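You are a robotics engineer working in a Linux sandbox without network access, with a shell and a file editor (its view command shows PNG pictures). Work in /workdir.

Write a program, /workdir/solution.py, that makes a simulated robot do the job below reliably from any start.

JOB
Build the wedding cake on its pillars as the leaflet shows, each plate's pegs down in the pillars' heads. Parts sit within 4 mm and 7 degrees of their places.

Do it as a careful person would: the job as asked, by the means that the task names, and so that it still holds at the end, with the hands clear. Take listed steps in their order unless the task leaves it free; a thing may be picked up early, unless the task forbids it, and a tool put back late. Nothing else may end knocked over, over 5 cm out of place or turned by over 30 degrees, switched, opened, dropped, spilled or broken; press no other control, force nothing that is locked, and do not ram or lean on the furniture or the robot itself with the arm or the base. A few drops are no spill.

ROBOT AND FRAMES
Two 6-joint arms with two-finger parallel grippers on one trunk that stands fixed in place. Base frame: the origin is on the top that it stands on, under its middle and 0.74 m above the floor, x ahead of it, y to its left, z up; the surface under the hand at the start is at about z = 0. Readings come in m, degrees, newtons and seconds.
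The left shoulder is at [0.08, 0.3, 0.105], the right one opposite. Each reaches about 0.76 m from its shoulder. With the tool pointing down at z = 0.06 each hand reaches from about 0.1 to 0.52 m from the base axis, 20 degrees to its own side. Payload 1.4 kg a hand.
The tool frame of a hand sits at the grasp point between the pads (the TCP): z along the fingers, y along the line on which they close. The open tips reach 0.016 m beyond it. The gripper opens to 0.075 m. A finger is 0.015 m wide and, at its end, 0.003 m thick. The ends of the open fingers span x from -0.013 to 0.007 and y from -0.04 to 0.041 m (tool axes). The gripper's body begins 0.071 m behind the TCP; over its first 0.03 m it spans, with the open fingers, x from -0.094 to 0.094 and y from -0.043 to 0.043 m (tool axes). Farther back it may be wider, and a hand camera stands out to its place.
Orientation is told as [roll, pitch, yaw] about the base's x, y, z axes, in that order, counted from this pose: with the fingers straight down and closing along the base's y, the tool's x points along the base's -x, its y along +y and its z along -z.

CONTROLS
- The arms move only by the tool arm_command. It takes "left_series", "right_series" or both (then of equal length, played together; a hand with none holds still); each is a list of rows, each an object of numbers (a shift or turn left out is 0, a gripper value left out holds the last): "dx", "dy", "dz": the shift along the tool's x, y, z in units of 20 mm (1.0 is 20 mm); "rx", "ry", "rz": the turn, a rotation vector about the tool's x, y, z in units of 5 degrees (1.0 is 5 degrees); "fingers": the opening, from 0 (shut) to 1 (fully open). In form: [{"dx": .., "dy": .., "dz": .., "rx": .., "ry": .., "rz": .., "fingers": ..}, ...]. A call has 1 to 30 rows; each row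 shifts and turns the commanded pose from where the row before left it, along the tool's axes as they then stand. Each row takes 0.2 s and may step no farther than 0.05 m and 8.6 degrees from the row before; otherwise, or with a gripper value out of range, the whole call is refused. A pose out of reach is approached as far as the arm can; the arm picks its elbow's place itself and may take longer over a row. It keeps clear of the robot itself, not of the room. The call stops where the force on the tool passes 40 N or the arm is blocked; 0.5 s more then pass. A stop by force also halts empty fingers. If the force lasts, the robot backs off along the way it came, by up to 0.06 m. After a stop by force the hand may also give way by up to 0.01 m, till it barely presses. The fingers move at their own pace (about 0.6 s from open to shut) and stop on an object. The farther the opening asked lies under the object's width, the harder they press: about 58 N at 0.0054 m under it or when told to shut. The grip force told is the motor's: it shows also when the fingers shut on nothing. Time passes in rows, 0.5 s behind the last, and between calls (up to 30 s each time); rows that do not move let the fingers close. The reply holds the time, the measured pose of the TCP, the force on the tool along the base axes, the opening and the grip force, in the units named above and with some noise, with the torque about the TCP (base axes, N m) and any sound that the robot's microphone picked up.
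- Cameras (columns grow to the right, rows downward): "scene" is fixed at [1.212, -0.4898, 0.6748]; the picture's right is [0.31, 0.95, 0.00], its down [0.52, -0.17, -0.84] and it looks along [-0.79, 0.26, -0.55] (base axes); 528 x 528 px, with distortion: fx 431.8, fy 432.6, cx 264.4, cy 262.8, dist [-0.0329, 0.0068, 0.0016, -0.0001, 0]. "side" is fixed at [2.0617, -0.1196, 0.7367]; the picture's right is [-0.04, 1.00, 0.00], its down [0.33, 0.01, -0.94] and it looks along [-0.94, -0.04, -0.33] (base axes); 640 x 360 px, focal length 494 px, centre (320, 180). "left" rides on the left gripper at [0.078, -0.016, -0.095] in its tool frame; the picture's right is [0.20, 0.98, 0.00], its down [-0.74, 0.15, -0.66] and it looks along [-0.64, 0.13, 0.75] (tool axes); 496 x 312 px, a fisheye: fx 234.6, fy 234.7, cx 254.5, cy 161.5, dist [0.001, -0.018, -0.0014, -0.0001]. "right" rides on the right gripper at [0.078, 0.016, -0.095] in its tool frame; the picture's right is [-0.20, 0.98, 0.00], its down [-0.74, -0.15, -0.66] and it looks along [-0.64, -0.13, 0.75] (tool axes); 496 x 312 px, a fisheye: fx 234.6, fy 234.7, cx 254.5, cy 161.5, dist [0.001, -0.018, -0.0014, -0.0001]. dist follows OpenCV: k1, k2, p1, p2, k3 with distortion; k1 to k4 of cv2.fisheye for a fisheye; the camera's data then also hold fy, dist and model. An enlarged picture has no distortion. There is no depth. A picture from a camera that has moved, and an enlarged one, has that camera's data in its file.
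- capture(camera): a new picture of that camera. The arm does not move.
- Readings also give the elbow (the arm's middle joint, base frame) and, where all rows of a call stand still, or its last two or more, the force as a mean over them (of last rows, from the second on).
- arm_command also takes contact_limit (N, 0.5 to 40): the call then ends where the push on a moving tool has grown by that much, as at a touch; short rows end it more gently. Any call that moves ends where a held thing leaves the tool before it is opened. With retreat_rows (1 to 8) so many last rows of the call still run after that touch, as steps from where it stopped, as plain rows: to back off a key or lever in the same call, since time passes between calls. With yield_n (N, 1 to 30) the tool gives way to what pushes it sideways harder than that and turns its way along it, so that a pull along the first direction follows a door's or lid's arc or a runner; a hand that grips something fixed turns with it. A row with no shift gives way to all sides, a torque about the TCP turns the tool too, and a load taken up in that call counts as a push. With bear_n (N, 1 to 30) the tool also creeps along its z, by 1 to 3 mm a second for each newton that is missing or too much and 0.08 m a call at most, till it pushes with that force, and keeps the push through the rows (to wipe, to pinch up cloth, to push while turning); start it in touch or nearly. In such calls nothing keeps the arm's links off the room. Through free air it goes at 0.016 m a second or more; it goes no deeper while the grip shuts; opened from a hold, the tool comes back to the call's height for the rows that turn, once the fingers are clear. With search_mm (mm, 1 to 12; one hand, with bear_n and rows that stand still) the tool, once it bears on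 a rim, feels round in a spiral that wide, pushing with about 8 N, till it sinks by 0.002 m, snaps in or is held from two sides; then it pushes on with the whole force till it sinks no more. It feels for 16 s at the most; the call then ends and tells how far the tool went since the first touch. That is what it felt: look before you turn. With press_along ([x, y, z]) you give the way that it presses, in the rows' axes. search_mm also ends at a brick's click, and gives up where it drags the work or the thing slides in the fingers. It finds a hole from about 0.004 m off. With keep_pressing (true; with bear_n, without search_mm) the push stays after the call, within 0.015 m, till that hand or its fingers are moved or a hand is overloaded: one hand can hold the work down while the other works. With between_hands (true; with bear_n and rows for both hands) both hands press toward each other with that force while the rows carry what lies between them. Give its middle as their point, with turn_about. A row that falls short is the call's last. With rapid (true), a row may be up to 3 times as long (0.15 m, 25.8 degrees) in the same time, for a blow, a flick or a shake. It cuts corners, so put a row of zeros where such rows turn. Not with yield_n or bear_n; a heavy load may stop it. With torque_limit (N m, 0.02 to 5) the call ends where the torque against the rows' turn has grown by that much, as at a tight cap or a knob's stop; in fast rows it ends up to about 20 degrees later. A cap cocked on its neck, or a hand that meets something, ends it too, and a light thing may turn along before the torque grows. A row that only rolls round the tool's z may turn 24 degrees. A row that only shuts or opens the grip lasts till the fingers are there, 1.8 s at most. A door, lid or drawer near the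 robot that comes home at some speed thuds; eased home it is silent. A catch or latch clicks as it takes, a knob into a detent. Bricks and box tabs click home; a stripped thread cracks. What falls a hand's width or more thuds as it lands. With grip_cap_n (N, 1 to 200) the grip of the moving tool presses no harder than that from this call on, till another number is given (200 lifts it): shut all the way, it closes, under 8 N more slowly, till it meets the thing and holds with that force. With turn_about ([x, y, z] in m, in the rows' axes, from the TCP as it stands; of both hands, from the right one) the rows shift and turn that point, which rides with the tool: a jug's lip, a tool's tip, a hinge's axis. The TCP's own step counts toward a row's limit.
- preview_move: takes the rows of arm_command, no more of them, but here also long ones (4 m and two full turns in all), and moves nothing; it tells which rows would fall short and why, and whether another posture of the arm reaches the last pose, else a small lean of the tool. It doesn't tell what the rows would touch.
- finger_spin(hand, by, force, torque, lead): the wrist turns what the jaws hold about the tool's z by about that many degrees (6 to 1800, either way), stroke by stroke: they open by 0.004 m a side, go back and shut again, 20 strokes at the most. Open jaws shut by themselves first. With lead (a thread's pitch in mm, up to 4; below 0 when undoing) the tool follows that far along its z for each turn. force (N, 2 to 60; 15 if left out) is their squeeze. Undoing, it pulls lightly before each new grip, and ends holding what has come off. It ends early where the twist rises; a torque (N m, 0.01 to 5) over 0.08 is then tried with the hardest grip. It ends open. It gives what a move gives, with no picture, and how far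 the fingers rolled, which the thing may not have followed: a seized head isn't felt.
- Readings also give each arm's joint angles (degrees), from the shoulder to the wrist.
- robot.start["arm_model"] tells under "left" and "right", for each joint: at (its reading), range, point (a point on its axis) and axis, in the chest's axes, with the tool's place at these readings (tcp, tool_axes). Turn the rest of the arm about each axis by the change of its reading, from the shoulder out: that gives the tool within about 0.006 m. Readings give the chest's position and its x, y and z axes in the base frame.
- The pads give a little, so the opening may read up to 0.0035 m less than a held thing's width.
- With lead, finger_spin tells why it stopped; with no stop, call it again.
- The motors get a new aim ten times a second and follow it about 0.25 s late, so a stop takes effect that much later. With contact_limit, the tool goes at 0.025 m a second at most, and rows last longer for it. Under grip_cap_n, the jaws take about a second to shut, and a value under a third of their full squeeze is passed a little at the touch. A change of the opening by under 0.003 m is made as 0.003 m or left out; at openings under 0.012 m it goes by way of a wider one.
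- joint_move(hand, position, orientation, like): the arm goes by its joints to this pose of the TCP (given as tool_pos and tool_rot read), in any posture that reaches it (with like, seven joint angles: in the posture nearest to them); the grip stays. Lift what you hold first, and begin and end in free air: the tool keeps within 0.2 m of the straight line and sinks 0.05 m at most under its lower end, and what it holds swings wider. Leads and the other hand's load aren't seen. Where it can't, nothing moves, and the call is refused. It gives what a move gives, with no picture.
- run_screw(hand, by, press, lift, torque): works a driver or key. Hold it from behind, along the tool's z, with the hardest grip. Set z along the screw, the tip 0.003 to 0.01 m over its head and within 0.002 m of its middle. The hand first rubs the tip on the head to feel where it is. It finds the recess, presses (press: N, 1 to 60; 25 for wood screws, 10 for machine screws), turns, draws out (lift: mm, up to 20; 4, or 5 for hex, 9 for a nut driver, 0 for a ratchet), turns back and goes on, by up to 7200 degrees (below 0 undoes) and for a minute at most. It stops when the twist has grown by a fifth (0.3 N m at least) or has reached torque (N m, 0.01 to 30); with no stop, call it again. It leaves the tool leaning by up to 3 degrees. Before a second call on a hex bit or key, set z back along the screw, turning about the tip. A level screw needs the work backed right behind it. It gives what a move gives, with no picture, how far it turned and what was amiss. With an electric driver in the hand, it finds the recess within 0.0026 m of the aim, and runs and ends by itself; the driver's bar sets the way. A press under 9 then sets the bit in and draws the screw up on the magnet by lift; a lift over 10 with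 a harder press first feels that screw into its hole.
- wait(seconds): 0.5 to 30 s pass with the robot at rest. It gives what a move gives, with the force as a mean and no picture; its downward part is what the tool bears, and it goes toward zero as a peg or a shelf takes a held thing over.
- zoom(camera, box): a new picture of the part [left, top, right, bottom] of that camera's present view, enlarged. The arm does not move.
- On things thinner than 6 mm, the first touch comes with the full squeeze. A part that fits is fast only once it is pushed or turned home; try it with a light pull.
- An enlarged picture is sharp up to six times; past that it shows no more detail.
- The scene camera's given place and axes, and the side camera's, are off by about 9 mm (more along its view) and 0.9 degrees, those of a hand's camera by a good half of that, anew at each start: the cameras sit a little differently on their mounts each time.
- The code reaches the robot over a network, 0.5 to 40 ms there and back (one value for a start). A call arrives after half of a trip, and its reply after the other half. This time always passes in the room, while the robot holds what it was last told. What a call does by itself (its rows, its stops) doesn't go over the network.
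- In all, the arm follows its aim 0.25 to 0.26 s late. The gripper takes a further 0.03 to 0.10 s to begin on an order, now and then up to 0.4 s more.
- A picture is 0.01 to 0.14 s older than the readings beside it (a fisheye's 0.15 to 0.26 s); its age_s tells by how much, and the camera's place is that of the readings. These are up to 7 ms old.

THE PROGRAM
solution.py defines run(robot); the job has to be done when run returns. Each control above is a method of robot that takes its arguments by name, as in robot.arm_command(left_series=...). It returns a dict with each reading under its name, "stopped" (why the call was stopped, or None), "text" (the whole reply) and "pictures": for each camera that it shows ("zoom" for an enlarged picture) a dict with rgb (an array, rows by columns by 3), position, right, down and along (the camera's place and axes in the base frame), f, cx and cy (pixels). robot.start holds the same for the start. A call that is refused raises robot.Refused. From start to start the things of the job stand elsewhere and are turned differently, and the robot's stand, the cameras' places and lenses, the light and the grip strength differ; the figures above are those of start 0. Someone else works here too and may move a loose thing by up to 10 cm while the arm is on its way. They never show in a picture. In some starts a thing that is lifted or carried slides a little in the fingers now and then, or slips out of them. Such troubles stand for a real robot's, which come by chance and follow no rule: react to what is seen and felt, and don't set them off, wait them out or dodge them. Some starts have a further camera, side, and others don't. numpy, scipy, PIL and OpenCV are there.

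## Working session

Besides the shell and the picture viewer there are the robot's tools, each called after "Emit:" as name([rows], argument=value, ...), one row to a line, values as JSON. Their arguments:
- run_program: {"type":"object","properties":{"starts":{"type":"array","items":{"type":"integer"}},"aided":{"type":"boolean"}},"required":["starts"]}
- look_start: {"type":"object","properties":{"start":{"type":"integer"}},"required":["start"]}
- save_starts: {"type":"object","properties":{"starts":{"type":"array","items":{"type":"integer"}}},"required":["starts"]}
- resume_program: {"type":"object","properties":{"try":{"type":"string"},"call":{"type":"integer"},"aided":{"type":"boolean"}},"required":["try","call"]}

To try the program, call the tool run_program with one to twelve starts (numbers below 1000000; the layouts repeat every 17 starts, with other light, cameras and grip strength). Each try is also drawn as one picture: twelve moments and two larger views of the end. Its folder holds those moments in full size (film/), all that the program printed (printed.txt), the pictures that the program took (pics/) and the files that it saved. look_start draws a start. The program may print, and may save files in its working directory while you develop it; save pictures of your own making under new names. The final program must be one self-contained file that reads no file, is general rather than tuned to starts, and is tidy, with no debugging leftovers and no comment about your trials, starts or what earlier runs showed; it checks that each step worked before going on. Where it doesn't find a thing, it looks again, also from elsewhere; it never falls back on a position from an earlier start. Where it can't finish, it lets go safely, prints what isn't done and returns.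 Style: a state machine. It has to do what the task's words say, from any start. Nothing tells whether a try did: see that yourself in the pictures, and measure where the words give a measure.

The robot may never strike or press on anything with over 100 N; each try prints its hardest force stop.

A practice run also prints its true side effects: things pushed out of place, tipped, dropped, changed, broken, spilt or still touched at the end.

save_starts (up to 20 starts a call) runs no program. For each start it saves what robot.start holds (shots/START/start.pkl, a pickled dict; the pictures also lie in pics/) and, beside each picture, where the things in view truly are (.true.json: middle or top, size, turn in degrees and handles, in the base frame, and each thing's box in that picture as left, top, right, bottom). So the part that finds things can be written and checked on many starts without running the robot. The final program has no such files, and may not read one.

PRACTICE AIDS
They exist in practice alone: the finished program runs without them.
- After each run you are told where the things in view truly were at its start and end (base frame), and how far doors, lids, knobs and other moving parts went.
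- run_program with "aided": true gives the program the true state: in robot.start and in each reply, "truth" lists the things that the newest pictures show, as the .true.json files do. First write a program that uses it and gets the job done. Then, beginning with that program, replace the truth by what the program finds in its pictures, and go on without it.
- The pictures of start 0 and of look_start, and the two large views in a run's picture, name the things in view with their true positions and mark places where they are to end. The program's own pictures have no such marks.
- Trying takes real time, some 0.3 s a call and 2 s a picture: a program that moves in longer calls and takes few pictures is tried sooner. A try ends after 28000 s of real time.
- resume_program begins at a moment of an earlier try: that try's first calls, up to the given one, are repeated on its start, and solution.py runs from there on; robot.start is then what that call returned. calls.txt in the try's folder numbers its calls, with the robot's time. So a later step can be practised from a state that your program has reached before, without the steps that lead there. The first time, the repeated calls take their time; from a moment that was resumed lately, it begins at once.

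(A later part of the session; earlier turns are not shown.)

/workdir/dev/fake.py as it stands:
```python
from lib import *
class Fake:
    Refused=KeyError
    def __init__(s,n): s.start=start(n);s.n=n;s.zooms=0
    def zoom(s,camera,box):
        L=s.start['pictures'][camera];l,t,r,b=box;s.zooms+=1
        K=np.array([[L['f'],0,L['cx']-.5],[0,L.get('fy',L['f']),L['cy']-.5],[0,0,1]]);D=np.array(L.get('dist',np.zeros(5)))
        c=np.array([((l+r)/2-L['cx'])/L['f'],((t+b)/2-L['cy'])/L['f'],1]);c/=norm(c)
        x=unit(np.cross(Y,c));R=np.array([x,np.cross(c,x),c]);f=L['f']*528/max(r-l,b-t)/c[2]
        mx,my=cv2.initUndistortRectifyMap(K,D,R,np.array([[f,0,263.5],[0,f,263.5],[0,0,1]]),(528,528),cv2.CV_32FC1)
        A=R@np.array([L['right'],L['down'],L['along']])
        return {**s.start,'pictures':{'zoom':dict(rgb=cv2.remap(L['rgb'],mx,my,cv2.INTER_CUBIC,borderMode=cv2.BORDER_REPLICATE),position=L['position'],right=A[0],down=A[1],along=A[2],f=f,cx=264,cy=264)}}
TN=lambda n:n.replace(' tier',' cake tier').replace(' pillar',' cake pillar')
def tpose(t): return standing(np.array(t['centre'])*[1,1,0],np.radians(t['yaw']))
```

```bash
cd /workdir && cat src/h_pilot.py src/i_plans.py
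```

```text
# ---------------------------------------------------------------- finding room for an arm

class Pilot:
    """Rates an arm's poses by the room round them, and finds clear ways between them."""

    PARKED = np.radians([0, -20, 70, 65, 90, 0])
    EFFORT = np.array([2, 2, 1.5, 1, 0.7, 0.4])
    LOOSE_THINGS = slab([-2, -2, -1], [2, 2, 0.09])

    def __init__(self, world, arm, other):
        self.world, self.arm, self.other = world, arm, other

    def load(self):
        return [thing for thing in self.world.things if thing.carrier is self.arm]

    def obstacles(self, without=()):
        robot = [World.MAST, self.arm.kinematics.turret] + self.other.solids()
        return robot + self.world.solids([*without, *self.load()])

    def gaps(self, q, solids, opening):
        """The room round the arm, the fingers and their load at each set of joint angles."""
        points = [finger_points(opening)] + [solid.moved(thing.local).rims() for thing in self.load()
                                             for solid in thing.kind.body + thing.kind.feet]
        points = apply(self.arm.calibration.tool(q), np.concatenate(points))
        return np.minimum(clearance(*self.arm.calibration.spheres(q), solids), clearance(points, 0, solids))

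    def rate(self, paths, opening, work=(), without=(), room=20 * MM):
        """The cost of each row of tool poses; the fingers may come close to the things in `work`."""
        q = self.arm.calibration.joints(paths)
        slack = self.arm.kinematics.slack(q).min(-1)
        costs, ok = np.full(slack.shape, np.inf), slack > 3 * DEG
        if ok.any():
            q, slack = q[ok], slack[ok]
            body = clearance(*self.arm.calibration.spheres(q), [World.TABLE] + self.obstacles(without))
            fingers = clearance(apply(paths[ok], finger_points(opening)), 0, self.obstacles([*work, *without]))
            gap = np.minimum(body, 2 * fingers).min(-1)
            wrist = norm(q[:, 0, 4:] - [np.pi / 2, 0])
            cost = np.maximum(room / np.maximum(gap, 1e-4), 1) + np.maximum(15 * DEG / slack, 1) / 2 + 0.3 * wrist
            costs[ok] = np.where(gap > 3 * MM, cost, np.inf)
        return costs

    def waypoints(self, start, goal):
        """Sets of joint angles above the direct way; a load keeps the tilt it would have on that way."""
        level = any(isinstance(thing.kind, Tier) for thing in self.load())
        share, rise, out, nod = grid(np.linspace(0, 1, 4), (0, 0.05, 0.1, 0.17), (-0.07, 0, 0.07),
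                                     (0,) if level else (0, 25 * DEG))
        q = start + share[:, None] * (goal - start)
        poses = self.arm.calibration.tool(q)
        nods = rot(-nod[:, None] * radial(q[:, 0] + np.pi / 2))
        q = self.arm.calibration.joints(frame(origin(poses) + rise[:, None] * Z + out[:, None] * radial(q[:, 0]),
                                              nods @ poses[:, :3, :3]))
        return q[self.arm.kinematics.slack(q) > 3 * DEG]

    def route(self, goal, opening):
        """The shortest way to the joint angles, with as much room as can be had."""
        solids, start = [World.TABLE] + self.obstacles(), self.arm.joints
        nodes = np.r_[[start, goal], self.waypoints(start, goal)]
        gaps = self.gaps(nodes, solids, opening)
        for room in (60 * MM, 30 * MM, 12 * MM):
            lengths = cdist(nodes * self.EFFORT, nodes * self.EFFORT) + 0.1
            lengths[:, 2:][:, gaps[2:] < room] = np.inf
            needed, clear = np.minimum(gaps, room) - 4 * MM, set()
            for _ in range(120):
                before, way = dijkstra(lengths, indices=0, return_predecessors=True)[1], [1]
                if before[1] < 0:
                    break
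                while way[0]:
                    way.insert(0, before[way[0]])
                for a, b in set(zip(way, way[1:])) - clear:
                    share = np.linspace(0, 1, 8 + int(8 * lengths[a, b]))
                    along = self.gaps(nodes[a] + share[:, None] * (nodes[b] - nodes[a]), solids, opening)
                    if (along < needed[a] + share ** 2 * (3 - 2 * share) * (needed[b] - needed[a])).any():
                        lengths[a, b] = np.inf
                        break
                    clear.add((a, b))
                else:
                    return list(nodes[way[1:]])
        raise Trouble(f"there is no clear way for the {self.arm.side} arm")

    def go(self, pose, opening=None):
        self.travel(self.arm.kinematics.inverse(self.arm.reading_for(pose)), opening)

    def travel(self, goal, opening=None):
        stops = self.route(goal, max(self.arm.opening, opening or 0))
        self.arm.swing(stops, 20 * MM if self.load() else 35 * MM, opening=opening)

    def park(self):
        if np.abs(self.arm.joints - self.PARKED).max() > 5 * DEG:
            self.travel(self.PARKED)

    def lookouts(self, centre, count):
        """Postures, as unlike each other as can be, from which the hand's camera sees a point."""
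        ahead = centre - self.arm.kinematics.foot
        aside, tilt, roll, bearing, distance = grid(range(-50, 51, 20), (15, 35, 55, 75), range(-80, 81, 40),
                                                    (-30, 0, 30), (0.21, 0.27))
        turned = pointing(np.arctan2(ahead[1], ahead[0]) + aside * DEG, tilt * DEG, roll * DEG)
        sight = unit(np.c_[np.tan(bearing * DEG), 0 * bearing - 0.3, 0 * bearing + 1]) * distance[:, None]
        poses = frame(centre - origin(turned @ self.arm.mount @ frame(sight))) @ turned
        q = self.arm.calibration.joints(poses)
        q = q[(self.arm.kinematics.slack(q) > 8 * DEG) & (origin(poses @ self.arm.mount)[:, 2] - centre[2] > distance / 2)]
        q = q[self.gaps(q, [self.LOOSE_THINGS] + self.obstacles(), FULL_OPENING) > 50 * MM] if len(q) else q
        if not len(q):
            raise Trouble(f"the {self.arm.side} hand's camera cannot get a view")
        chosen = [q[norm(q - np.median(q, 0)).argmin()]]
        while len(chosen) < count:
            chosen.append(q[cdist(q * self.EFFORT, chosen * self.EFFORT).min(1).argmax()])
        tour = [chosen.pop(0)]
        while chosen:
            tour.append(chosen.pop(norm((chosen - tour[-1]) * self.EFFORT).argmin()))
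        return tour


# ---------------------------------------------------------------- choosing grips

Step = namedtuple("Step", "kind carrier seat")      # seat: the place in the carrier's frame
Pick = namedtuple("Pick", "cost pilot thing grip")  # grip: the tool's pose in the thing's frame

SPARE_OPENING = 14 * MM     # how much wider than a small part the fingers open
RIM_OPENING = 24 * MM       # the opening round a plate that is held level
FINGER_TIP = FINGER[0, 0]


def seats(step, thing):
    """The poses that a thing may end in, in its carrier's frame, and what speaks against each."""
    if isinstance(step.kind, Tier):
        turns = np.arange(3) * step.kind.symmetry
        return frame(step.seat) @ turn(Z, turns), 0.5 * (turns > 0)
    turns = np.arange(0, 360, 10) * DEG
    askew = np.abs(wrap(turns, step.kind.symmetry)) if step.kind.symmetry else 0 * turns
    return frame(step.seat) @ turn(Z, turns), 2 * np.minimum(askew, 0.3)


def best_seat(pilot, step, thing, grip):
    """The cost and the pose of the seat that a thing is best set into with this grip."""
    places, penalties = seats(step, thing)
    tools = step.carrier.pose @ places @ grip
    paths = raised(tools[:, None], np.array([0, 0.5, 1]) * (step.kind.depth + 40 * MM))
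    if isinstance(step.kind, Tier):
        costs = pilot.rate(np.concatenate([paths, tools[:, None] @ frame([-50 * MM * Z])], 1), RIM_OPENING,
                           without=[thing])
    else:
        costs = pilot.rate(paths, step.kind.hold.width + SPARE_OPENING, [step.carrier], [thing])
    costs += penalties
    return costs.min(), places[costs.argmin()]


def plan_pick(pilots, step, things):
    """Chooses the arm, the part and the grip for a step with a small part."""
    hold, picks = step.kind.hold, []
    headings = np.arange(0, 360, 10) * DEG
    if step.kind.symmetry:
        headings = headings[np.abs(wrap(headings, step.kind.symmetry)) < 25 * DEG]
    for pilot, tilt in itertools.product(pilots, np.arange(20, 61, 10) * DEG):
        grips = frame(hold.height * Z) @ pointing(headings, tilt) @ frame(-hold.depth * Z)
        costs = np.array([pilot.rate(raised((thing.pose @ grips)[:, None], np.array([0, 0.035, 0.07])),
                                     hold.width + SPARE_OPENING, [thing.carrier], [thing]) for thing in things])
        which, heading = np.unravel_index(costs.argmin(), costs.shape)
        cost = costs.min() + best_seat(pilot, step, things[which], grips[heading])[0] + 0.5 * abs(tilt - 35 * DEG)
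        picks.append(Pick(cost, pilot, things[which], grips[heading]))
    return cheapest(picks, f"no grip on the {step.kind.name} can be reached")


def cheapest(options, complaint):
    best = min(options, key=lambda option: option[0])
    if not np.isfinite(best[0]):
        raise Trouble(complaint)
    return best


def pinch_opening(slope):
    return 8 * MM + 15 * MM * np.sin(slope)


def pinch_grip(tier, slope, roll, skew):
    """The tool's pose with one fingertip under the plate of a tier on the table and one at the cake."""
    turned, opening = pointing(0, np.pi / 2 - slope, roll), pinch_opening(slope)
    up = np.sign(turned[2, 1])
    corners = apply(turned, np.array([[x, up * opening / 2, FINGER_TIP] for x in (FINGER[0, 1], FINGER_EDGE)]))
    position = -(tier.radius - 1 * MM) * radial(skew) - corners[(corners @ radial(skew)).argmax()]
    position[2] = 1.5 * MM - origin(turned @ frame([0, -up * (opening / 2 + FINGER[0, 2]), FINGER_TIP]))[2]
    return frame(position) @ turned


def lifting(tools, ahead, rise, shares):
    """Poses on which a pinched tier is lifted while the hand comes level."""
    heading, slope = unit(tools[..., :3, 2] * [1, 1, 0]), np.arcsin(-tools[..., 2:3, 2])
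    way = [frame(origin(tools) + share * rise * Z + share ** 2 * ahead * heading,
                 rot(np.cross(heading, Z) * slope * share) @ tools[..., :3, :3]) for share in shares]
    return np.stack(way, -3)


def backed(tools, by):
    """The poses drawn back level along the fingers' heading."""
    return frame(-by * unit(tools[..., :3, 2] * [1, 1, 0])) @ tools


def plan_pinch(pilot, thing):
    """Chooses how to pinch a tier on the table, as flat as there is room for, and how to lift it."""
    options = []
    for slope in np.arange(25, 46, 5) * DEG:
        for roll, skew in itertools.product((-90 * DEG, 90 * DEG), np.radians([-25, 0, 25])):
            tools = standing(origin(thing.pose), np.arange(-120, 121, 4) * DEG) @ pinch_grip(thing.kind, slope, roll, skew)
            before = backed(tools, 22 * MM)
            costs = pilot.rate(np.stack([tools, before, raised(before, 0.04), raised(before, 0.09)], 1),
                               pinch_opening(slope), [thing], room=12 * MM)
            costs += 8 * (slope - 25 * DEG) + 0.5 * abs(skew)
            options += [(costs[i], tools[i]) for i in costs.argsort()[:2] if np.isfinite(costs[i])]
    plans = [(np.inf,)]
    for cost, tool in sorted(options, key=lambda option: option[0])[:12]:
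        ahead, rise = grid((0, 0.04, 0.08, 0.12), (0.13, 0.17, 0.21, 0.25))
        paths = lifting(tool, ahead[:, None], rise[:, None], np.linspace(0.2, 1, 5))
        costs = pilot.rate(paths, 6 * MM, without=[thing], room=12 * MM) + 8 * ahead + 6 * rise
        plans.append((cost + costs.min(), inv(thing.pose) @ tool, ahead[costs.argmin()], rise[costs.argmin()]))
    return cheapest(plans, f"the {thing.kind.name}'s plate cannot be reached")[1:]


def level_grip(tier, heading, roll):
    """The tool's pose with the plate of a tier between its level fingers."""
    centre = frame((tier.under + tier.deck) / 2 * Z)
    return centre @ pointing(heading, np.pi / 2, roll) @ frame(-(tier.radius + 4 * MM + FINGER_TIP) * Z)


def plan_handover(giver, taker, step, thing):
    """Chooses where the held tier is handed over, and the taker's grip, which suits its seat."""
    given, near = inv(thing.local), (origin(thing.pose) + origin(step.carrier.pose)) / 2
    x, y, z, yaw = grid(np.arange(0.4, 0.66, 0.05), np.arange(-0.3, 0.11, 0.05), (0.17, 0.22, 0.27, 0.32),
                        np.arange(0, 360, 15) * DEG)
    places = standing(np.c_[x, y, z], yaw)
    room = clearance(apply(places, thing.kind.body[1].rims()), 0, giver.world.solids([thing]))
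    costs = giver.rate(np.stack([places @ given, places @ given @ frame(-50 * MM * Z)], 1), RIM_OPENING, room=40 * MM)
    costs += 4 * norm(origin(places) - near) + np.where(room > 45 * MM, 0, np.inf)
    kept = costs.argsort()[:300]
    places, costs, plans = places[kept], costs[kept], [(np.inf,)]
    for heading, roll in itertools.product(np.arange(0, 360, 10) * DEG, (-90 * DEG, 90 * DEG)):
        grip = level_grip(thing.kind, heading, roll)
        if unit(origin(grip)[:2]) @ unit(origin(given)[:2]) < np.cos(100 * DEG):
            seating = best_seat(taker, step, thing, grip)[0]
            if np.isfinite(seating):
                paths = np.stack([places @ grip, places @ grip @ frame(-50 * MM * Z)], 1)
                total = costs + seating + taker.rate(paths, RIM_OPENING, without=[thing], room=40 * MM)
                plans.append((total.min(), places[total.argmin()], grip))
    return cheapest(plans, f"there is no place to hand the {thing.kind.name} over")[1:]
```

```bash
cd /workdir && cat src/j_job.py; cat dev/mk.sh dev/devhooks.py dev/trace.py
```

```text
# ---------------------------------------------------------------- the job

class State(enum.Enum):
    BEGIN, SURVEY, CALIBRATE, CHOOSE, PICK, PINCH, HAND_OVER, SEAT, CHECK, INSPECT, RECOVER, GIVE_UP, END = range(13)


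class Job:
    """The state machine. Each state is the method of its name, which returns the next state."""

    PATIENCE = 5        # troubles in one step before the job is given up

    def __init__(self, robot):
        link = Link(robot)
        self.arms = [Arm(link, "right"), Arm(link, "left")]
        self.eyes = Eyes(link, self.arms)
        self.world = World(self.eyes)
        self.pilots = [Pilot(self.world, *self.arms), Pilot(self.world, *self.arms[::-1])]
        bottom, middle, top = self.world.tiers
        self.steps = [Step(POSY, bottom, BOTTOM.sockets[3]),
                      *[Step(TALL, bottom, socket) for socket in BOTTOM.sockets[:3]],
                      Step(MIDDLE, bottom, (BOTTOM.height + TALL.height - MIDDLE.depth) * Z),
                      *[Step(SHORT, middle, socket) for socket in MIDDLE.sockets],
                      Step(TOP, middle, (MIDDLE.height + SHORT.height - TOP.depth) * Z),
                      Step(HEART, top, TOP.sockets[0])]
        self.done = []              # the thing that each finished step has set
        self.calibrated = []
        self.pilot = self.thing = None
        self.troubles = 0

    @property
    def step(self):
        return self.steps[len(self.done)]

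    def run(self):
        state = State.BEGIN
        while state is not State.END:
            try:
                state = getattr(self, state.name.lower())()
            except Trouble as trouble:
                print(f"Trouble in {state.name}: {trouble}.")
                self.troubles += 1
                state = State.RECOVER if self.troubles <= self.PATIENCE else State.GIVE_UP

    # ---- finding everything

    def begin(self):
        """Lifts both hands out of the view and levels the scene camera on the tiers."""
        for pilot in self.pilots:
            if origin(pilot.arm.pose)[2] < 0.16:
                pilot.arm.shift(raised(pilot.arm.pose, 60 * MM) @ turn(Y, -10 * DEG), 20 * MM)
            pilot.park()
        sightings = [self.world.find(tier)[1] for tier in self.world.tiers]
        sightings = {tier: found for tier, found in zip(self.world.tiers, sightings) if sure(found)}
        if not sightings:
            raise Trouble("the scene camera shows no tier")
        for tier, pose in zip(sightings, self.world.level_scene_camera(list(sightings.values()))):
            tier.put(standing(origin(pose) * [1, 1, 0], yaw_of(pose)))
        return State.SURVEY

    def locate(self, thing):
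        """Finds a thing on the table anew; tells whether it is where it was."""
        before = thing.local
        if before is not None:
            view, found = self.world.measure(thing, None, 6 * MM, FIRM)
        if before is None or not sure(found):
            view, found = self.world.find(thing)
        if not sure(found):
            raise Trouble(f"the {thing.kind.name} is not to be seen")
        pose = lying(view, found.pose)
        if before is not None:
            pose = standing(origin(pose), yaw_of(before) + wrap(yaw_of(pose) - yaw_of(before), thing.kind.symmetry))
        thing.put(pose)
        return before is not None and apart(before, pose)[0] < 2 * MM and apart(before, pose)[1] < 1 * DEG

    def survey(self):
        for pilot in self.pilots:
            pilot.park()
        overview = self.eyes.look(None, *World.OVERVIEW)
        for thing in self.world.things:
            if thing.carrier is None and not self.world.unmoved(thing, overview):
                self.locate(thing)
        return State.CALIBRATE if len(self.calibrated) < len(self.pilots) else State.CHOOSE

    def calibrate(self):
        """Looks at the bottom tier and at the fingers from many postures of one arm."""
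        pilot, bottom = self.pilots[len(self.calibrated)], self.world.tiers[0]
        arm, tier_views, finger_views = pilot.arm, 0, 0
        arm.calibration = Calibration(arm.kinematics)
        for q in pilot.lookouts(bottom.middle + 25 * MM * Z, 8):
            pilot.travel(q, FULL_OPENING)
            arm.rest()
            view, found = self.world.measure(bottom, arm, (25 if tier_views else 50) * MM, [0.1] * 3 + [0.02] * 3)
            if sure(found):
                arm.calibration.add(view, found, bottom.pose)
                tier_views += 1
            if finger_views < 3:
                view = self.eyes.look(arm, origin(arm.pose), 55 * MM)
                view.solids = []
                found = fit([view], finger_edges(arm.opening), arm.pose, [0.01] * 3 + [0.004] * 3, (24, 16, 10, 6, 3, 2))
                if found.support > 0.6:
                    arm.calibration.add(view, found)
                    finger_views += 1
        pilot.park()
        if not self.locate(bottom):
            raise Trouble("the bottom tier was moved during the calibration")
        if tier_views < 6 or not finger_views:
            raise Trouble(f"the {arm.side} hand's camera showed too little for a calibration")
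        self.calibrated.append(pilot)
        return State.SURVEY

    def choose(self):
        if len(self.done) == len(self.steps):
            return State.INSPECT
        return State.PINCH if isinstance(self.step.kind, Tier) else State.PICK

    def sight(self, thing, arm, span=10 * MM):
        """Takes over a standing thing's pose as the hand's camera sees it."""
        found = self.world.measure(thing, arm, span, [0.01, 0.01, 0.1, 0.01, 0.01, 0.005])[1]
        if not sure(found):
            raise Trouble(f"the {thing.kind.name} is not where it was")
        thing.put(found.pose, thing.carrier)

    def sight_held(self, thing, arm):
        found = self.world.measure_held(thing, arm)[1]
        if not sure(found):
            raise Trouble(f"the {thing.kind.name} is not to be seen in the fingers")
        thing.put(found.pose, arm)

    # ---- taking a thing up

    def grasp(self, arm, thing, width, force):
        arm.rest(6, opening=0, grip_cap_n=force)
        if not -4.5 * MM < arm.opening - width < 3 * MM:
            raise Trouble(f"the fingers did not close on the {thing.kind.name}")
        thing.put(thing.pose, arm)

    def pick(self):
        """Draws a small part out of its block."""
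        free = [part for part in self.world.parts if part.kind is self.step.kind and part not in self.done]
        _, self.pilot, self.thing, grip = plan_pick(self.pilots, self.step, free)
        arm, part, hold = self.pilot.arm, self.thing, self.step.kind.hold
        self.pilot.go(raised(part.pose @ grip, 70 * MM), hold.width + SPARE_OPENING)
        arm.settle(raised(part.pose @ grip, 70 * MM), tries=1)
        arm.rest()
        self.sight(part.carrier, arm)
        tool = part.pose @ grip
        self.approach(arm, raised(tool, np.array([35, 12, 0]) * MM))
        self.grasp(arm, part, hold.width, hold.force)
        arm.shift(raised(tool, 30 * MM), 6 * MM)
        arm.shift(raised(tool, 70 * MM))
        arm.rest()
        self.sight_held(part, arm)
        return State.SEAT

    @staticmethod
    def approach(arm, poses):
        """Goes through the poses, trimming at each, and comes to rest at the last."""
        for pose in poses:
            arm.shift(pose, 8 * MM)
            arm.settle(pose, tries=1)
        arm.settle(poses[-1], tries=2)

    def pinch(self):
        """Pinches a tier's plate on the table and lifts it level."""
        self.pilot, self.thing = self.pilots[0], next(t for t in self.world.tiers if t.kind is self.step.kind)
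        arm, tier = self.pilot.arm, self.thing
        grip, ahead, rise = plan_pinch(self.pilot, tier)
        slope = np.arcsin(-grip[2, 2])
        self.pilot.go(raised(backed(tier.pose @ grip, 22 * MM), 90 * MM), pinch_opening(slope))
        self.approach(arm, [raised(backed(tier.pose @ grip, 22 * MM), 30 * MM)])
        arm.rest()
        before = tier.pose
        self.sight(tier, arm)
        tool = frame(origin(tier.pose) - origin(before)) @ before @ grip
        self.approach(arm, [raised(backed(tool, 22 * MM), 6 * MM), backed(tool, 20 * MM), backed(tool, 8 * MM), tool])
        arm.rest(3, opening=0, grip_cap_n=200)
        if not 2.5 * MM < arm.opening < 12 * MM:
            raise Trouble(f"the fingers did not close on the {tier.kind.name}'s plate")
        way = lifting(tool, ahead, rise, np.linspace(0, 1, 25)[1:])
        tier.carrier, tier.local = arm, inv(way[-1]) @ frame(origin(way[-1]) - origin(tool)) @ tier.pose
        arm.play([arm.reading_for(pose) for pose in way])
        arm.rest()
        self.sight_lifted(tier, arm)
        return State.HAND_OVER

    def sight_lifted(self, tier, arm):
        """Finds how a tier has come to lie in the fingers, and from its pegs how it is turned."""
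        tool = arm.pose
        centre = origin(tier.pose) - tool[:3, 1] * ((origin(tier.pose) - origin(tool)) @ tool[:3, 1])
        upright = frame(centre) @ frame(rotation=tier.pose[:3, :3]) @ frame(-(tier.kind.under + tier.kind.deck) / 2 * Z)
        view, found = self.world.measure(tier, arm, 15 * MM, LOOSE, upright)
        if not sure(found):
            raise Trouble(f"the {tier.kind.name} is not to be seen in the fingers")
        turns = np.arange(-60, 60, 2) * DEG if tier.kind is TOP else np.arange(-10, 11, 2) * DEG
        start = search(view, lambda at: view.visible(tier.kind.marks, at), found.pose @ turn(Z, turns), np.zeros((1, 3)), 1 * MM)[0]
        tier.put(fit([view], tier.kind.edges, start, LOOSE).pose, arm)

    def hand_over(self):
        """Passes the tier to the other arm, which can hold it level above the cake."""
        giver, tier = self.pilot, self.thing
        taker = next(pilot for pilot in self.pilots if pilot is not giver)
        place, grip = plan_handover(giver, taker, self.step, tier)
        giver.go(place @ inv(tier.local))
        giver.arm.rest()
        self.sight_held(tier, giver.arm)
        taker.go(tier.pose @ grip @ frame(-55 * MM * Z), RIM_OPENING)
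        for back in (55 * MM, 24 * MM):
            self.approach(taker.arm, [tier.pose @ grip @ frame(-back * Z)])
            taker.arm.rest()
            self.sight(tier, taker.arm)
        self.approach(taker.arm, tier.pose @ grip @ frame(np.outer([-10 * MM, 0], Z)))
        self.grasp(taker.arm, tier, tier.kind.deck - tier.kind.under, 200)
        self.pilot = taker
        giver.arm.rest(3, opening=RIM_OPENING)
        giver.arm.shift(giver.arm.pose @ frame(-50 * MM * Z))
        giver.park()
        return State.SEAT

    # ---- setting a thing down

    def seat(self):
        """Carries the thing over its seat, lines it up under the hand's camera and lets it down."""
        arm, thing, step = self.pilot.arm, self.thing, self.step
        cost, seat = best_seat(self.pilot, step, thing, inv(thing.local))
        if not np.isfinite(cost):
            raise Trouble(f"the {thing.kind.name}'s seat cannot be reached")

        def tool(height):
            return step.carrier.pose @ raised(seat, height) @ inv(thing.local)

        self.pilot.go(tool(thing.kind.depth + 40 * MM))
        for gap in (25 * MM, 5 * MM, 5 * MM, 5 * MM):
            self.approach(arm, [tool(thing.kind.depth + gap)])
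            arm.rest()
            self.sight(step.carrier, arm)
            self.sight_held(thing, arm)
            if not thing.kind.symmetry:
                seat = seat @ turn(Z, yaw_of(inv(step.carrier.pose @ seat) @ thing.pose))
            off, askew = apart(step.carrier.pose @ raised(seat, thing.kind.depth + 5 * MM), thing.pose)
            if off < 1.5 * MM and askew < 1.5 * DEG:
                break
        self.approach(arm, [tool(thing.kind.depth * share + 1 * MM) for share in (0.8, 0.4, 0)])
        thing.put(step.carrier.pose @ seat, step.carrier)
        if isinstance(thing.kind, Tier):
            arm.rest(3, opening=RIM_OPENING)
            arm.shift(arm.pose @ frame(-50 * MM * Z))
        else:
            arm.rest(3, opening=thing.kind.hold.width + SPARE_OPENING)
            arm.shift(raised(arm.pose, 60 * MM))
        return State.CHECK

    def check(self):
        """Makes sure with the hand's camera that the thing sits in its place."""
        arm, thing = self.pilot.arm, self.thing
        arm.rest()
        self.sight(thing.carrier, arm)
        found = self.world.measure(thing, arm, 4 * MM, [0.03, 0.03, 0.05, 0.003, 0.003, 0.003])[1]
        off, askew = apart(found.pose, thing.pose)
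        if not sure(found) or off > 3 * MM or askew > 5 * DEG:
            raise Trouble(f"the {thing.kind.name} does not sit in its place")
        if isinstance(thing.kind, Tier):
            thing.put(found.pose, thing.carrier)
        self.done.append(thing)
        self.troubles = 0
        return State.SURVEY

    def inspect(self):
        print("The cake is built.")
        return State.END

    def recover(self):
        return State.GIVE_UP

    def give_up(self):
        print("Not done: " + ", ".join(step.kind.name for step in self.steps[len(self.done):]))
        return State.END


def run(robot):
    Job(robot).run()
#!/bin/bash
cd /workdir; cat src/[a-z]_*.py dev/devhooks.py $(for f in "$@"; do echo dev/$f.py; done) > solution.py; python3 -m py_compile solution.py


# ---- dev hooks
import json as _json, pickle as _pickle, time as _time
from PIL import Image as _Image
np.set_printoptions(precision=4,suppress=True,linewidth=200)
_LOG=open('log.txt','w')
def log(*a): print(*a,file=_LOG); _LOG.flush()
def save(name,view,arm=None,truth=None):
    _Image.fromarray(view.image.astype(np.uint8)).save(name+'.png')
    d=dict(f=view.focal,cx=view.centre[0]+.5,cy=view.centre[1]+.5,pose=view.pose.tolist(),truth=truth)
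    if arm: d.update(tool=arm.pose.tolist(),reading=arm.reading.tolist(),opening=arm.opening,errors=arm.calibration.errors.tolist())
    _json.dump(d,open(name+'.json','w'))
def overlay(view,items,scale=1):
    im=cv2.resize(view.image.astype(np.uint8),None,fx=scale,fy=scale,interpolation=cv2.INTER_CUBIC)
    for shape,pose in items:
        e=view.visible(shape,pose)
        if len(e.points):
            for u in view.trace(e,pose)[0]: cv2.circle(im,(int(((u[0]+.5)*scale-.5)*16),int(((u[1]+.5)*scale-.5)*16)),12,(255,0,0),-1,cv2.LINE_AA,4)
    return im
def fmt(T): return f'{np.round(origin(T)*1e3,1)} yaw {np.degrees(yaw_of(T)):.1f} lean {np.degrees(lean_of(T)):.2f}'
def diff(A,B):
    return f'{np.round((origin(A)-origin(B))*1e3,1)} {np.round(np.degrees(Rotation.from_matrix(A[:3,:3]@B[:3,:3].T).as_rotvec()),2)}'
def show(arm,tag=''):
    r=arm.link.reply;s=arm.side; log(tag,s,'t',r['time'],'p',np.round(origin(arm.pose)*1e3,1),'read-cmd',diff(arm.reading,arm.command),'F',r[s+'_force'],'T',r[s+'_torque'],'w',r[s+'_grip_width'],r[s+'_finger_force'],r['stopped'] or '')

_N=[0];_ST=[''];_J=[None];_TR={}
def _tname(k): return k.name.replace(' tier',' cake tier').replace(' pillar',' cake pillar')
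def _wrap(cls,name,after):
    f=getattr(cls,name)
    def g(*a,**k):
        r=f(*a,**k);after(r,*a,**k);return r
    setattr(cls,name,g)
def _pic(tag,view,shape,pose):
    _N[0]+=1;n=f'{_N[0]:03d}_{_ST[0]}_{tag}'.replace(' ','_');_Image.fromarray(overlay(view,[(shape,pose)])).save(n+'.jpg',quality=85)
    if KEEP: _pickle.dump((view.image.astype(np.uint8),view.focal,view.centre,view.pose,[(type(s).__name__,tuple(s)) for s in view.solids],pose),open(n+'.pkl','wb'))
    return n
KEEP=True
def _truth(thing,pose):
    c=[t for t in _J[0].eyes.link.reply.get('truth',[]) if t['name']==_tname(thing.kind)]
    if not c: return ''
    m=origin(pose@frame(thing.kind.middle));t=min(c,key=lambda t:norm(np.array(t['centre'])-m))
    return f"TRUE {np.round((m-t['centre'])*1e3)} yaw {t['yaw']} tilt {t['tilt']}"
def _measured(r,w,thing,arm,*a,**k):
    v,F=r;n=_pic(thing.kind.name+'_'+(arm.side if arm else 'scene'),v,w.shape(thing),F.pose)
    log('  ',n,f's={F.support:.2f} n={F.count}',fmt(F.pose),'' if thing.root.local is None else 'd '+diff(F.pose,thing.pose),_truth(thing,F.pose),('inhand %s'%np.round(origin(inv(arm.pose)@F.pose)*1e3,1)) if arm and thing.carrier is arm else '')
_wrap(World,'measure',_measured);_wrap(World,'measure_held',_measured)
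def _added(r,c,view,found,target=None):
    if target is None: log('    fingers',_pic('fingers',view,finger_edges(.075),found.pose),round(found.support,2),np.round(c.errors[:6]*1e3,1))
_wrap(Calibration,'add',_added)
_play=Arm.play
def _p(s,commands,opening=None,**o):
    try: _play(s,commands,opening,**o)
    finally:
        if VERBOSE or s.link.reply['stopped'] or 'sound' in s.link.reply['text'] or 'heard' in s.link.reply['text']: show(s,f'      play{len(commands)} {"" if opening is None else round(opening*1e3)}')
        if s.link.reply['stopped'] or 'thud' in s.link.reply['text']: log(s.link.reply['text'])
VERBOSE=True
Arm.play=_p
def _state(name):
    f=getattr(Job,name)
    def g(s):
        _J[0]=s;_ST[0]=name;t0=_time.process_time();log('==',name,len(s.done),'t',s.eyes.link.reply['time'],'cpu',round(t0))
        try: return f(s)
        except Trouble as e:
            log('!! TROUBLE',name,e)
            for c in ('scene','left','right'):
                r=s.eyes.link.robot.capture(camera=c);_N[0]+=1;_Image.fromarray(r['pictures'][c]['rgb']).save(f'{_N[0]:03d}_TROUBLE_{c}.jpg');_watch(r)
            raise
    setattr(Job,name,g)
for _s in State:
    if _s is not State.END: _state(_s.name.lower())
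_wrap(Pilot,'route',lambda r,p,*a:log('    route',p.arm.side,len(r),np.degrees(r[-1]).round()))
_pp=plan_pinch
def plan_pinch(*a):
    r=_pp(*a);log('    PINCH slope',np.degrees(np.arcsin(-r[0][2,2])).round(),'up',r[0][2,1].round(1),r[1:]);return r

_SEEN={}
def _watch(r):
    T=r.get('truth') or []
    for t in T:
        k=t['name'];c=np.array(t['centre'])
        if 'pillar' in k and 'block' not in k: continue
        if k in _SEEN and norm(c-_SEEN[k][0])>.004 and not any(_tname(x.kind)==k and x.carrier in _J[0].arms for x in _J[0].world.things): log('   ## truth moved',k,_SEEN[k],'->',c,t['yaw'],'tilt',t['tilt'],'t',r.get('time'))
        _SEEN[k]=(c,t['yaw'])
_wrap(Link,'call',lambda r,*a,**k:_watch(r))
_wrap(World,'unmoved',lambda r,w,t,v:r or log('   not unmoved',t.kind.name))
```

```bash
cd /workdir && ls; ls tries 2>/dev/null | tail -20; nproc; free -g | head -2; cat dev/t15.py; cat dev/e8.py
```

```text
__pycache__
dev
old
pics
runs
shots
solution.py
src
start0
2
               total        used        free      shared  buff/cache   available
Mem:               3           0           3           0           0           3
from fake import *
import time
def setq(L,arm,q):
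    T=arm.kinematics.forward(q);L.reply={**L.reply,arm.side+'_tool_pos':origin(T),arm.side+'_tool_rot':Rotation.from_matrix((T@turn(Y,-np.pi))[:3,:3]).as_euler('xyz',degrees=True)};arm.command=arm.reading
def world(n,seed=None):
    R=Fake(n);L=Link(R);arms=[Arm(L,s) for s in('right','left')];W=World(Eyes(L,arms));t=truth(n)
    for th in W.things[:6]: th.put(tpose(t[TN(th.kind.name)][0]))
    if seed is not None:
        rng=np.random.default_rng(seed);th=W.things[rng.integers(5)];P=th.pose
        while 1:
            th.put(frame(rng.uniform(.04,.1)*radial(np.array(rng.uniform(0,7))))@P@turn(Z,rng.uniform(-.3,.3)))
            b=th.solids()[-1];pts=b.rims() if b.round else apply(b.pose,(grid([-1,-.5,0,.5,1],[-1,0,1],[-1,1]).T*b.half))
            if clearance(pts,0,W.solids(W.group(th))+[World.MAST,post(.07,0,1,np.array([.06,-.3,0]))])>.005 and (pts[:,0]+pts[:,1]).max()<.49: break
        print('moved',th.kind.name,diff(th.pose,P))
    for a in arms: setq(L,a,Pilot.PARKED)
    return L,arms,W,[Pilot(W,*arms),Pilot(W,*arms[::-1])]
def steps(W):
    b,m,t=W.tiers
    return [Step(POSY,b,BOTTOM.sockets[3])]+[Step(TALL,b,s) for s in BOTTOM.sockets[:3]]+[Step(MIDDLE,b,(BOTTOM.height+TALL.height-MIDDLE.under)*Z)]+[Step(SHORT,m,s) for s in MIDDLE.sockets]+[Step(TOP,m,(MIDDLE.height+SHORT.height-TOP.under)*Z),Step(HEART,t,TOP.sockets[0])]
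def hd(T): return np.degrees(np.arctan2(T[1,2],T[0,2])).round()
def sim(n,seed=None):
    L,arms,W,P=world(n,seed);t0=time.time();o=[]
    def go(p,T,w=.03):
        q=p.arm.calibration.joints(T) if T.shape==(4,4) else T;r=p.route(q,w);setq(L,p.arm,q);return len(r)
    for st in steps(W):
      try:
        if isinstance(st.kind,Tier):
            th=[x for x in W.tiers if x.kind is st.kind][0];G,ah,ri=plan_pinch(P[0],th);T=th.pose@G
            q=arms[0].calibration.joints(T);gap=clearance(*arms[0].calibration.spheres(q),P[0].obstacles()+[World.TABLE])
            k=[go(P[0],raised(backed(T,.022),.09))]
            E=lifting(T,ah,ri,[1])[0];setq(L,arms[0],arms[0].calibration.joints(E));th.carrier=arms[0];th.local=inv(level_grip(st.kind,np.arctan2(G[1,2],G[0,2]),np.sign(G[2,1])*np.sign(pointing(0,1.5,1.5)[2,1])*np.pi/2))
            H,G2=plan_handover(P[0],P[1],st,th);k+=[go(P[0],H@inv(th.local)),go(P[1],H@G2@frame(-.05*Z))];setq(L,arms[1],arms[1].calibration.joints(H@G2));setq(L,arms[0],arms[0].calibration.joints(arms[0].pose@frame(-.05*Z)));hr=hd(arms[0].pose);th.put(H,arms[1]);k+=[go(P[0],Pilot.PARKED)]
            c,S=best_seat(P[1],st,th,G2);k+=[go(P[1],raised(st.carrier.pose@S@G2,.05))];th.carrier,th.local=st.carrier,S;setq(L,arms[1],arms[1].calibration.joints(th.pose@G2@frame(-.05*Z)));k+=[go(P[1],Pilot.PARKED)]
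            o.append(f'\n   {st.kind.name} e{np.degrees(np.arcsin(-T[2,2])):.0f} h{hd(T)} gap{gap*1e3:.0f} lift{ah},{ri} at{origin(H).round(2)} {hr} {hd(H@G2)} seat {c:.1f} {np.degrees(yaw_of(S)):.0f} h{hd(th.pose@G2)} up{G2[2,1]:.0f} {k} ')
        else:
            pk=plan_pick(P,st,[x for x in W.parts if x.kind is st.kind and isinstance(x.carrier.kind,Block)]);p=pk.pilot;th=pk.thing;k=[go(p,raised(th.pose@pk.grip,.07))]
            th.carrier,th.local=p.arm,inv(pk.grip);c,S=best_seat(p,st,th,pk.grip);k+=[go(p,raised(st.carrier.pose@S@pk.grip,.062))];th.carrier,th.local=st.carrier,S;k+=[go(p,Pilot.PARKED)]
            o.append(f'{st.kind.name[0]}:{p.arm.side[0]}{180-np.degrees(lean_of(pk.grip)):.0f}/{pk.cost:.1f}/{sum(k)}'+(f' yaw{np.degrees(yaw_of(S)):.0f}' if st.kind is HEART else ''))
      except Trouble as e: o.append(f'FAIL {st.kind.name} {e}');break
    print(n,f'{time.time()-t0:.0f}s',*o,flush=True)
if __name__=='__main__':
    for a in sys.argv[1:]: sim(*map(int,a.split(':')))
def run(robot):
    L=Link(robot);arm=Arm(L,'right');K=arm.kinematics;rng=np.random.default_rng(0);out=[]
    def rows(poses):
        o=[];c=arm.command
        for p in poses:
            s=untwist(inv(c)@p);o.append(dict(zip(("rx","ry","rz","dx","dy","dz"),map(float,np.r_[s[:3]/(5*DEG),s[3:]/.02]))));c=p
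        return o
    for i in range(260):
        az=rng.uniform(-.2,.9);tilt=rng.uniform(0,95)*DEG;side=rng.uniform(-50,50)*DEG*(i%2);roll=rng.uniform(-100,100)*DEG*(i%3>0);z=rng.uniform(.02,.3)
        rs=np.linspace(.42,.13,30)
        P=frame(K.foot+rs[:,None]*radial(np.array(az))+z*Z)@pointing(az+side,tilt,roll)
        q=K.inverse(P);ok=np.nan_to_num(np.minimum(q-np.radians([-148,-88,2,-88,2,-118]),np.radians([148,118,175,88,178,118])-q).min(-1),nan=-1)>.02
        if not ok[0]: continue
        n=30 if ok.all() else ok.argmin()
        try: r=robot.preview_move(right_series=rows(P[:n]))
        except robot.Refused as e: log('refused',e);continue
        out.append((q[:n],r['text']))
        if len(out)<12: log(n,np.degrees(q[n-1]).round(),r['text'])
    _pickle.dump(out,open('pv.pkl','wb'))
```

View /workdir/start0/pics/000_scene.png

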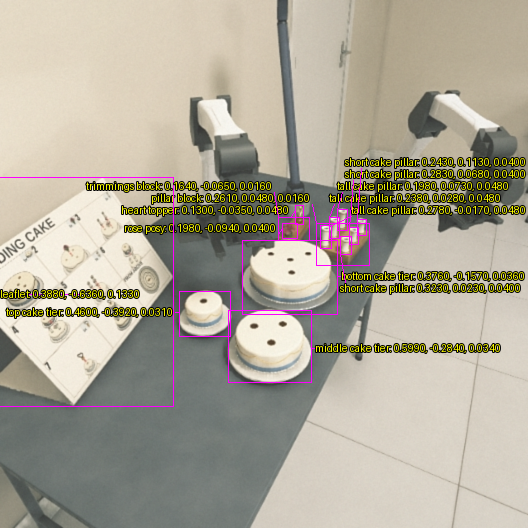

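```bash
cd /workdir && ls pics | head -50; ls runs; ls runs/012* | head -30; ls runs/012*/* | head -40; cat dev/fake.py
```

```text
002_start13
003_start11
004_start0
005_start16
006_start16
007_start16
007_start3
008_start0
008_start12
008_start13
009_start12
010_start13
011_start13
012_start13
013_start0
013_start1
013_start12
013_start16
013_start2
013_start9
014_start9
001_begin_bottom_tier_scene.jpg
001_begin_bottom_tier_scene.pkl
002_begin_middle_tier_scene.jpg
002_begin_middle_tier_scene.pkl
003_begin_top_tier_scene.jpg
003_begin_top_tier_scene.pkl
004_survey_bottom_tier_scene.jpg
004_survey_bottom_tier_scene.pkl
005_survey_middle_tier_scene.jpg
005_survey_middle_tier_scene.pkl
006_survey_top_tier_scene.jpg
006_survey_top_tier_scene.pkl
007_survey_pillar_block_scene.jpg
007_survey_pillar_block_scene.pkl
008_survey_pillar_block_scene.jpg
008_survey_pillar_block_scene.pkl
009_survey_pillar_block_scene.jpg
009_survey_pillar_block_scene.pkl
010_survey_pillar_block_scene.jpg
010_survey_pillar_block_scene.pkl
011_survey_trimmings_block_scene.jpg
011_survey_trimmings_block_scene.pkl
012_survey_trimmings_block_scene.jpg
012_survey_trimmings_block_scene.pkl
013_survey_trimmings_block_scene.jpg
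013_survey_trimmings_block_scene.pkl
014_survey_trimmings_block_scene.jpg
014_survey_trimmings_block_scene.pkl
015_survey_leaflet_scene.jpg
015_survey_leaflet_scene.pkl
runs/012_start13/001_begin_bottom_tier_scene.jpg
runs/012_start13/001_begin_bottom_tier_scene.pkl
runs/012_start13/002_begin_middle_tier_scene.jpg
runs/012_start13/002_begin_middle_tier_scene.pkl
runs/012_start13/003_begin_top_tier_scene.jpg
runs/012_start13/003_begin_top_tier_scene.pkl
runs/012_start13/004_survey_bottom_tier_scene.jpg
runs/012_start13/004_survey_bottom_tier_scene.pkl
runs/012_start13/005_survey_middle_tier_scene.jpg
runs/012_start13/005_survey_middle_tier_scene.pkl
runs/012_start13/006_survey_top_tier_scene.jpg
runs/012_start13/006_survey_top_tier_scene.pkl
runs/012_start13/007_survey_pillar_block_scene.jpg
runs/012_start13/007_survey_pillar_block_scene.pkl
runs/012_start13/008_survey_pillar_block_scene.jpg
runs/012_start13/008_survey_pillar_block_scene.pkl
runs/012_start13/009_survey_pillar_block_scene.jpg
runs/012_start13/009_survey_pillar_block_scene.pkl
runs/012_start13/010_survey_pillar_block_scene.jpg
runs/012_start13/010_survey_pillar_block_scene.pkl
runs/012_start13/011_survey_trimmings_block_scene.jpg
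runs/012_start13/011_survey_trimmings_block_scene.pkl
runs/012_start13/012_survey_trimmings_block_scene.jpg
runs/012_start13/012_survey_trimmings_block_scene.pkl
runs/012_start13/013_survey_trimmings_block_scene.jpg
runs/012_start13/013_survey_trimmings_block_scene.pkl
runs/012_start13/014_survey_trimmings_block_scene.jpg
runs/012_start13/014_survey_trimmings_block_scene.pkl
runs/012_start13/015_survey_leaflet_scene.jpg
runs/012_start13/015_survey_leaflet_scene.pkl
runs/012_start13/016_calibrate_bottom_tier_right.jpg
runs/012_start13/016_calibrate_bottom_tier_right.pkl
runs/012_start13/017_calibrate_bottom_tier_right.jpg
runs/012_start13/017_calibrate_bottom_tier_right.pkl
runs/012_start13/018_calibrate_bottom_tier_right.jpg
runs/012_start13/018_calibrate_bottom_tier_right.pkl
runs/012_start13/019_calibrate_fingers.jpg
runs/012_start13/019_calibrate_fingers.pkl
runs/012_start13/020_calibrate_bottom_tier_right.jpg
runs/012_start13/020_calibrate_bottom_tier_right.pkl
from lib import *
class Fake:
    Refused=KeyError
    def __init__(s,n): s.start=start(n);s.n=n;s.zooms=0
    def zoom(s,camera,box):
        L=s.start['pictures'][camera];l,t,r,b=box;s.zooms+=1
        K=np.array([[L['f'],0,L['cx']-.5],[0,L.get('fy',L['f']),L['cy']-.5],[0,0,1]]);D=np.array(L.get('dist',np.zeros(5)))
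        c=np.array([((l+r)/2-L['cx'])/L['f'],((t+b)/2-L['cy'])/L['f'],1]);c/=norm(c)
        x=unit(np.cross(Y,c));R=np.array([x,np.cross(c,x),c]);f=L['f']*528/max(r-l,b-t)/c[2]
        mx,my=cv2.initUndistortRectifyMap(K,D,R,np.array([[f,0,263.5],[0,f,263.5],[0,0,1]]),(528,528),cv2.CV_32FC1)
        A=R@np.array([L['right'],L['down'],L['along']])
        return {**s.start,'pictures':{'zoom':dict(rgb=cv2.remap(L['rgb'],mx,my,cv2.INTER_CUBIC,borderMode=cv2.BORDER_REPLICATE),position=L['position'],right=A[0],down=A[1],along=A[2],f=f,cx=264,cy=264)}}
TN=lambda n:n.replace(' tier',' cake tier').replace(' pillar',' cake pillar')
def tpose(t): return standing(np.array(t['centre'])*[1,1,0],np.radians(t['yaw']))
```

```bash
cd /workdir && ls pics; ls runs/012_start13 | grep -v -E '^[0-9]{3}_' ; ls runs/012_start13/film; ls runs/014_start9 | head; ls shots | head -30; sed -n 1,60p dev/lib.py
```

```text
calls.txt
film
film.png
log.txt
pics
printed.txt
solution.py
00_0s.png
01_28s.png
02_55s.png
03_91s.png
04_121s.png
05_153s.png
06_191s.png
07_242s.png
08_301s.png
09_420s.png
10_517s.png
11_636s.png
calls.txt
film
film.png
log.txt
pics
printed.txt
pv.pkl
solution.py
0
1
10
11
12
13
14
15
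16
2
3
4
5
6
7
8
9
import glob,json,pickle,sys
from PIL import Image
_src=''.join(open(f).read() for f in sorted(glob.glob('/workdir/src/[a-z]_*.py')))
open('/tmp/_all.py','w').write(_src)
exec(compile(_src,'/tmp/_all.py','exec'))
np.set_printoptions(precision=4,suppress=True,linewidth=200)
def start(s): return pickle.load(open(f'/workdir/shots/{s}/start.pkl','rb'))
def truth(s):
    d={}
    for f in sorted(glob.glob(f'/workdir/shots/{s}/pics/000_*.true.json')):
        for t in json.load(open(f))['things']: d[(t['name'],tuple(np.round(t['centre'],3)))]=t
    o={}
    for t in d.values(): o.setdefault(t['name'],[]).append(t)
    return o
def load(n):
    n=n[:-4] if n.endswith('.png') else n
    d=json.load(open(n+'.json'))
    d['rgb']=np.array(Image.open(n+'.png').convert('RGB'));return d
def mont(out,n,ims):
    ims=[Image.open(f).convert('RGB') if isinstance(f,str) else Image.fromarray(f) for f in ims]
    w=max(i.width for i in ims); h=max(i.height for i in ims)
    W=Image.new('RGB',(w*n,h*((len(ims)+n-1)//n)))
    for j,im in enumerate(ims): W.paste(im,((j%n)*w,(j//n)*h))
    W.save(out)
import os
_d=os.getcwd();os.chdir('/tmp');exec(open('/workdir/dev/devhooks.py').read());os.chdir(_d)
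def lview(n):
    d=load(n);v=View(d,np.array(d['pose']) if 'pose' in d else stated_pose(d));v.d=d;return v
```

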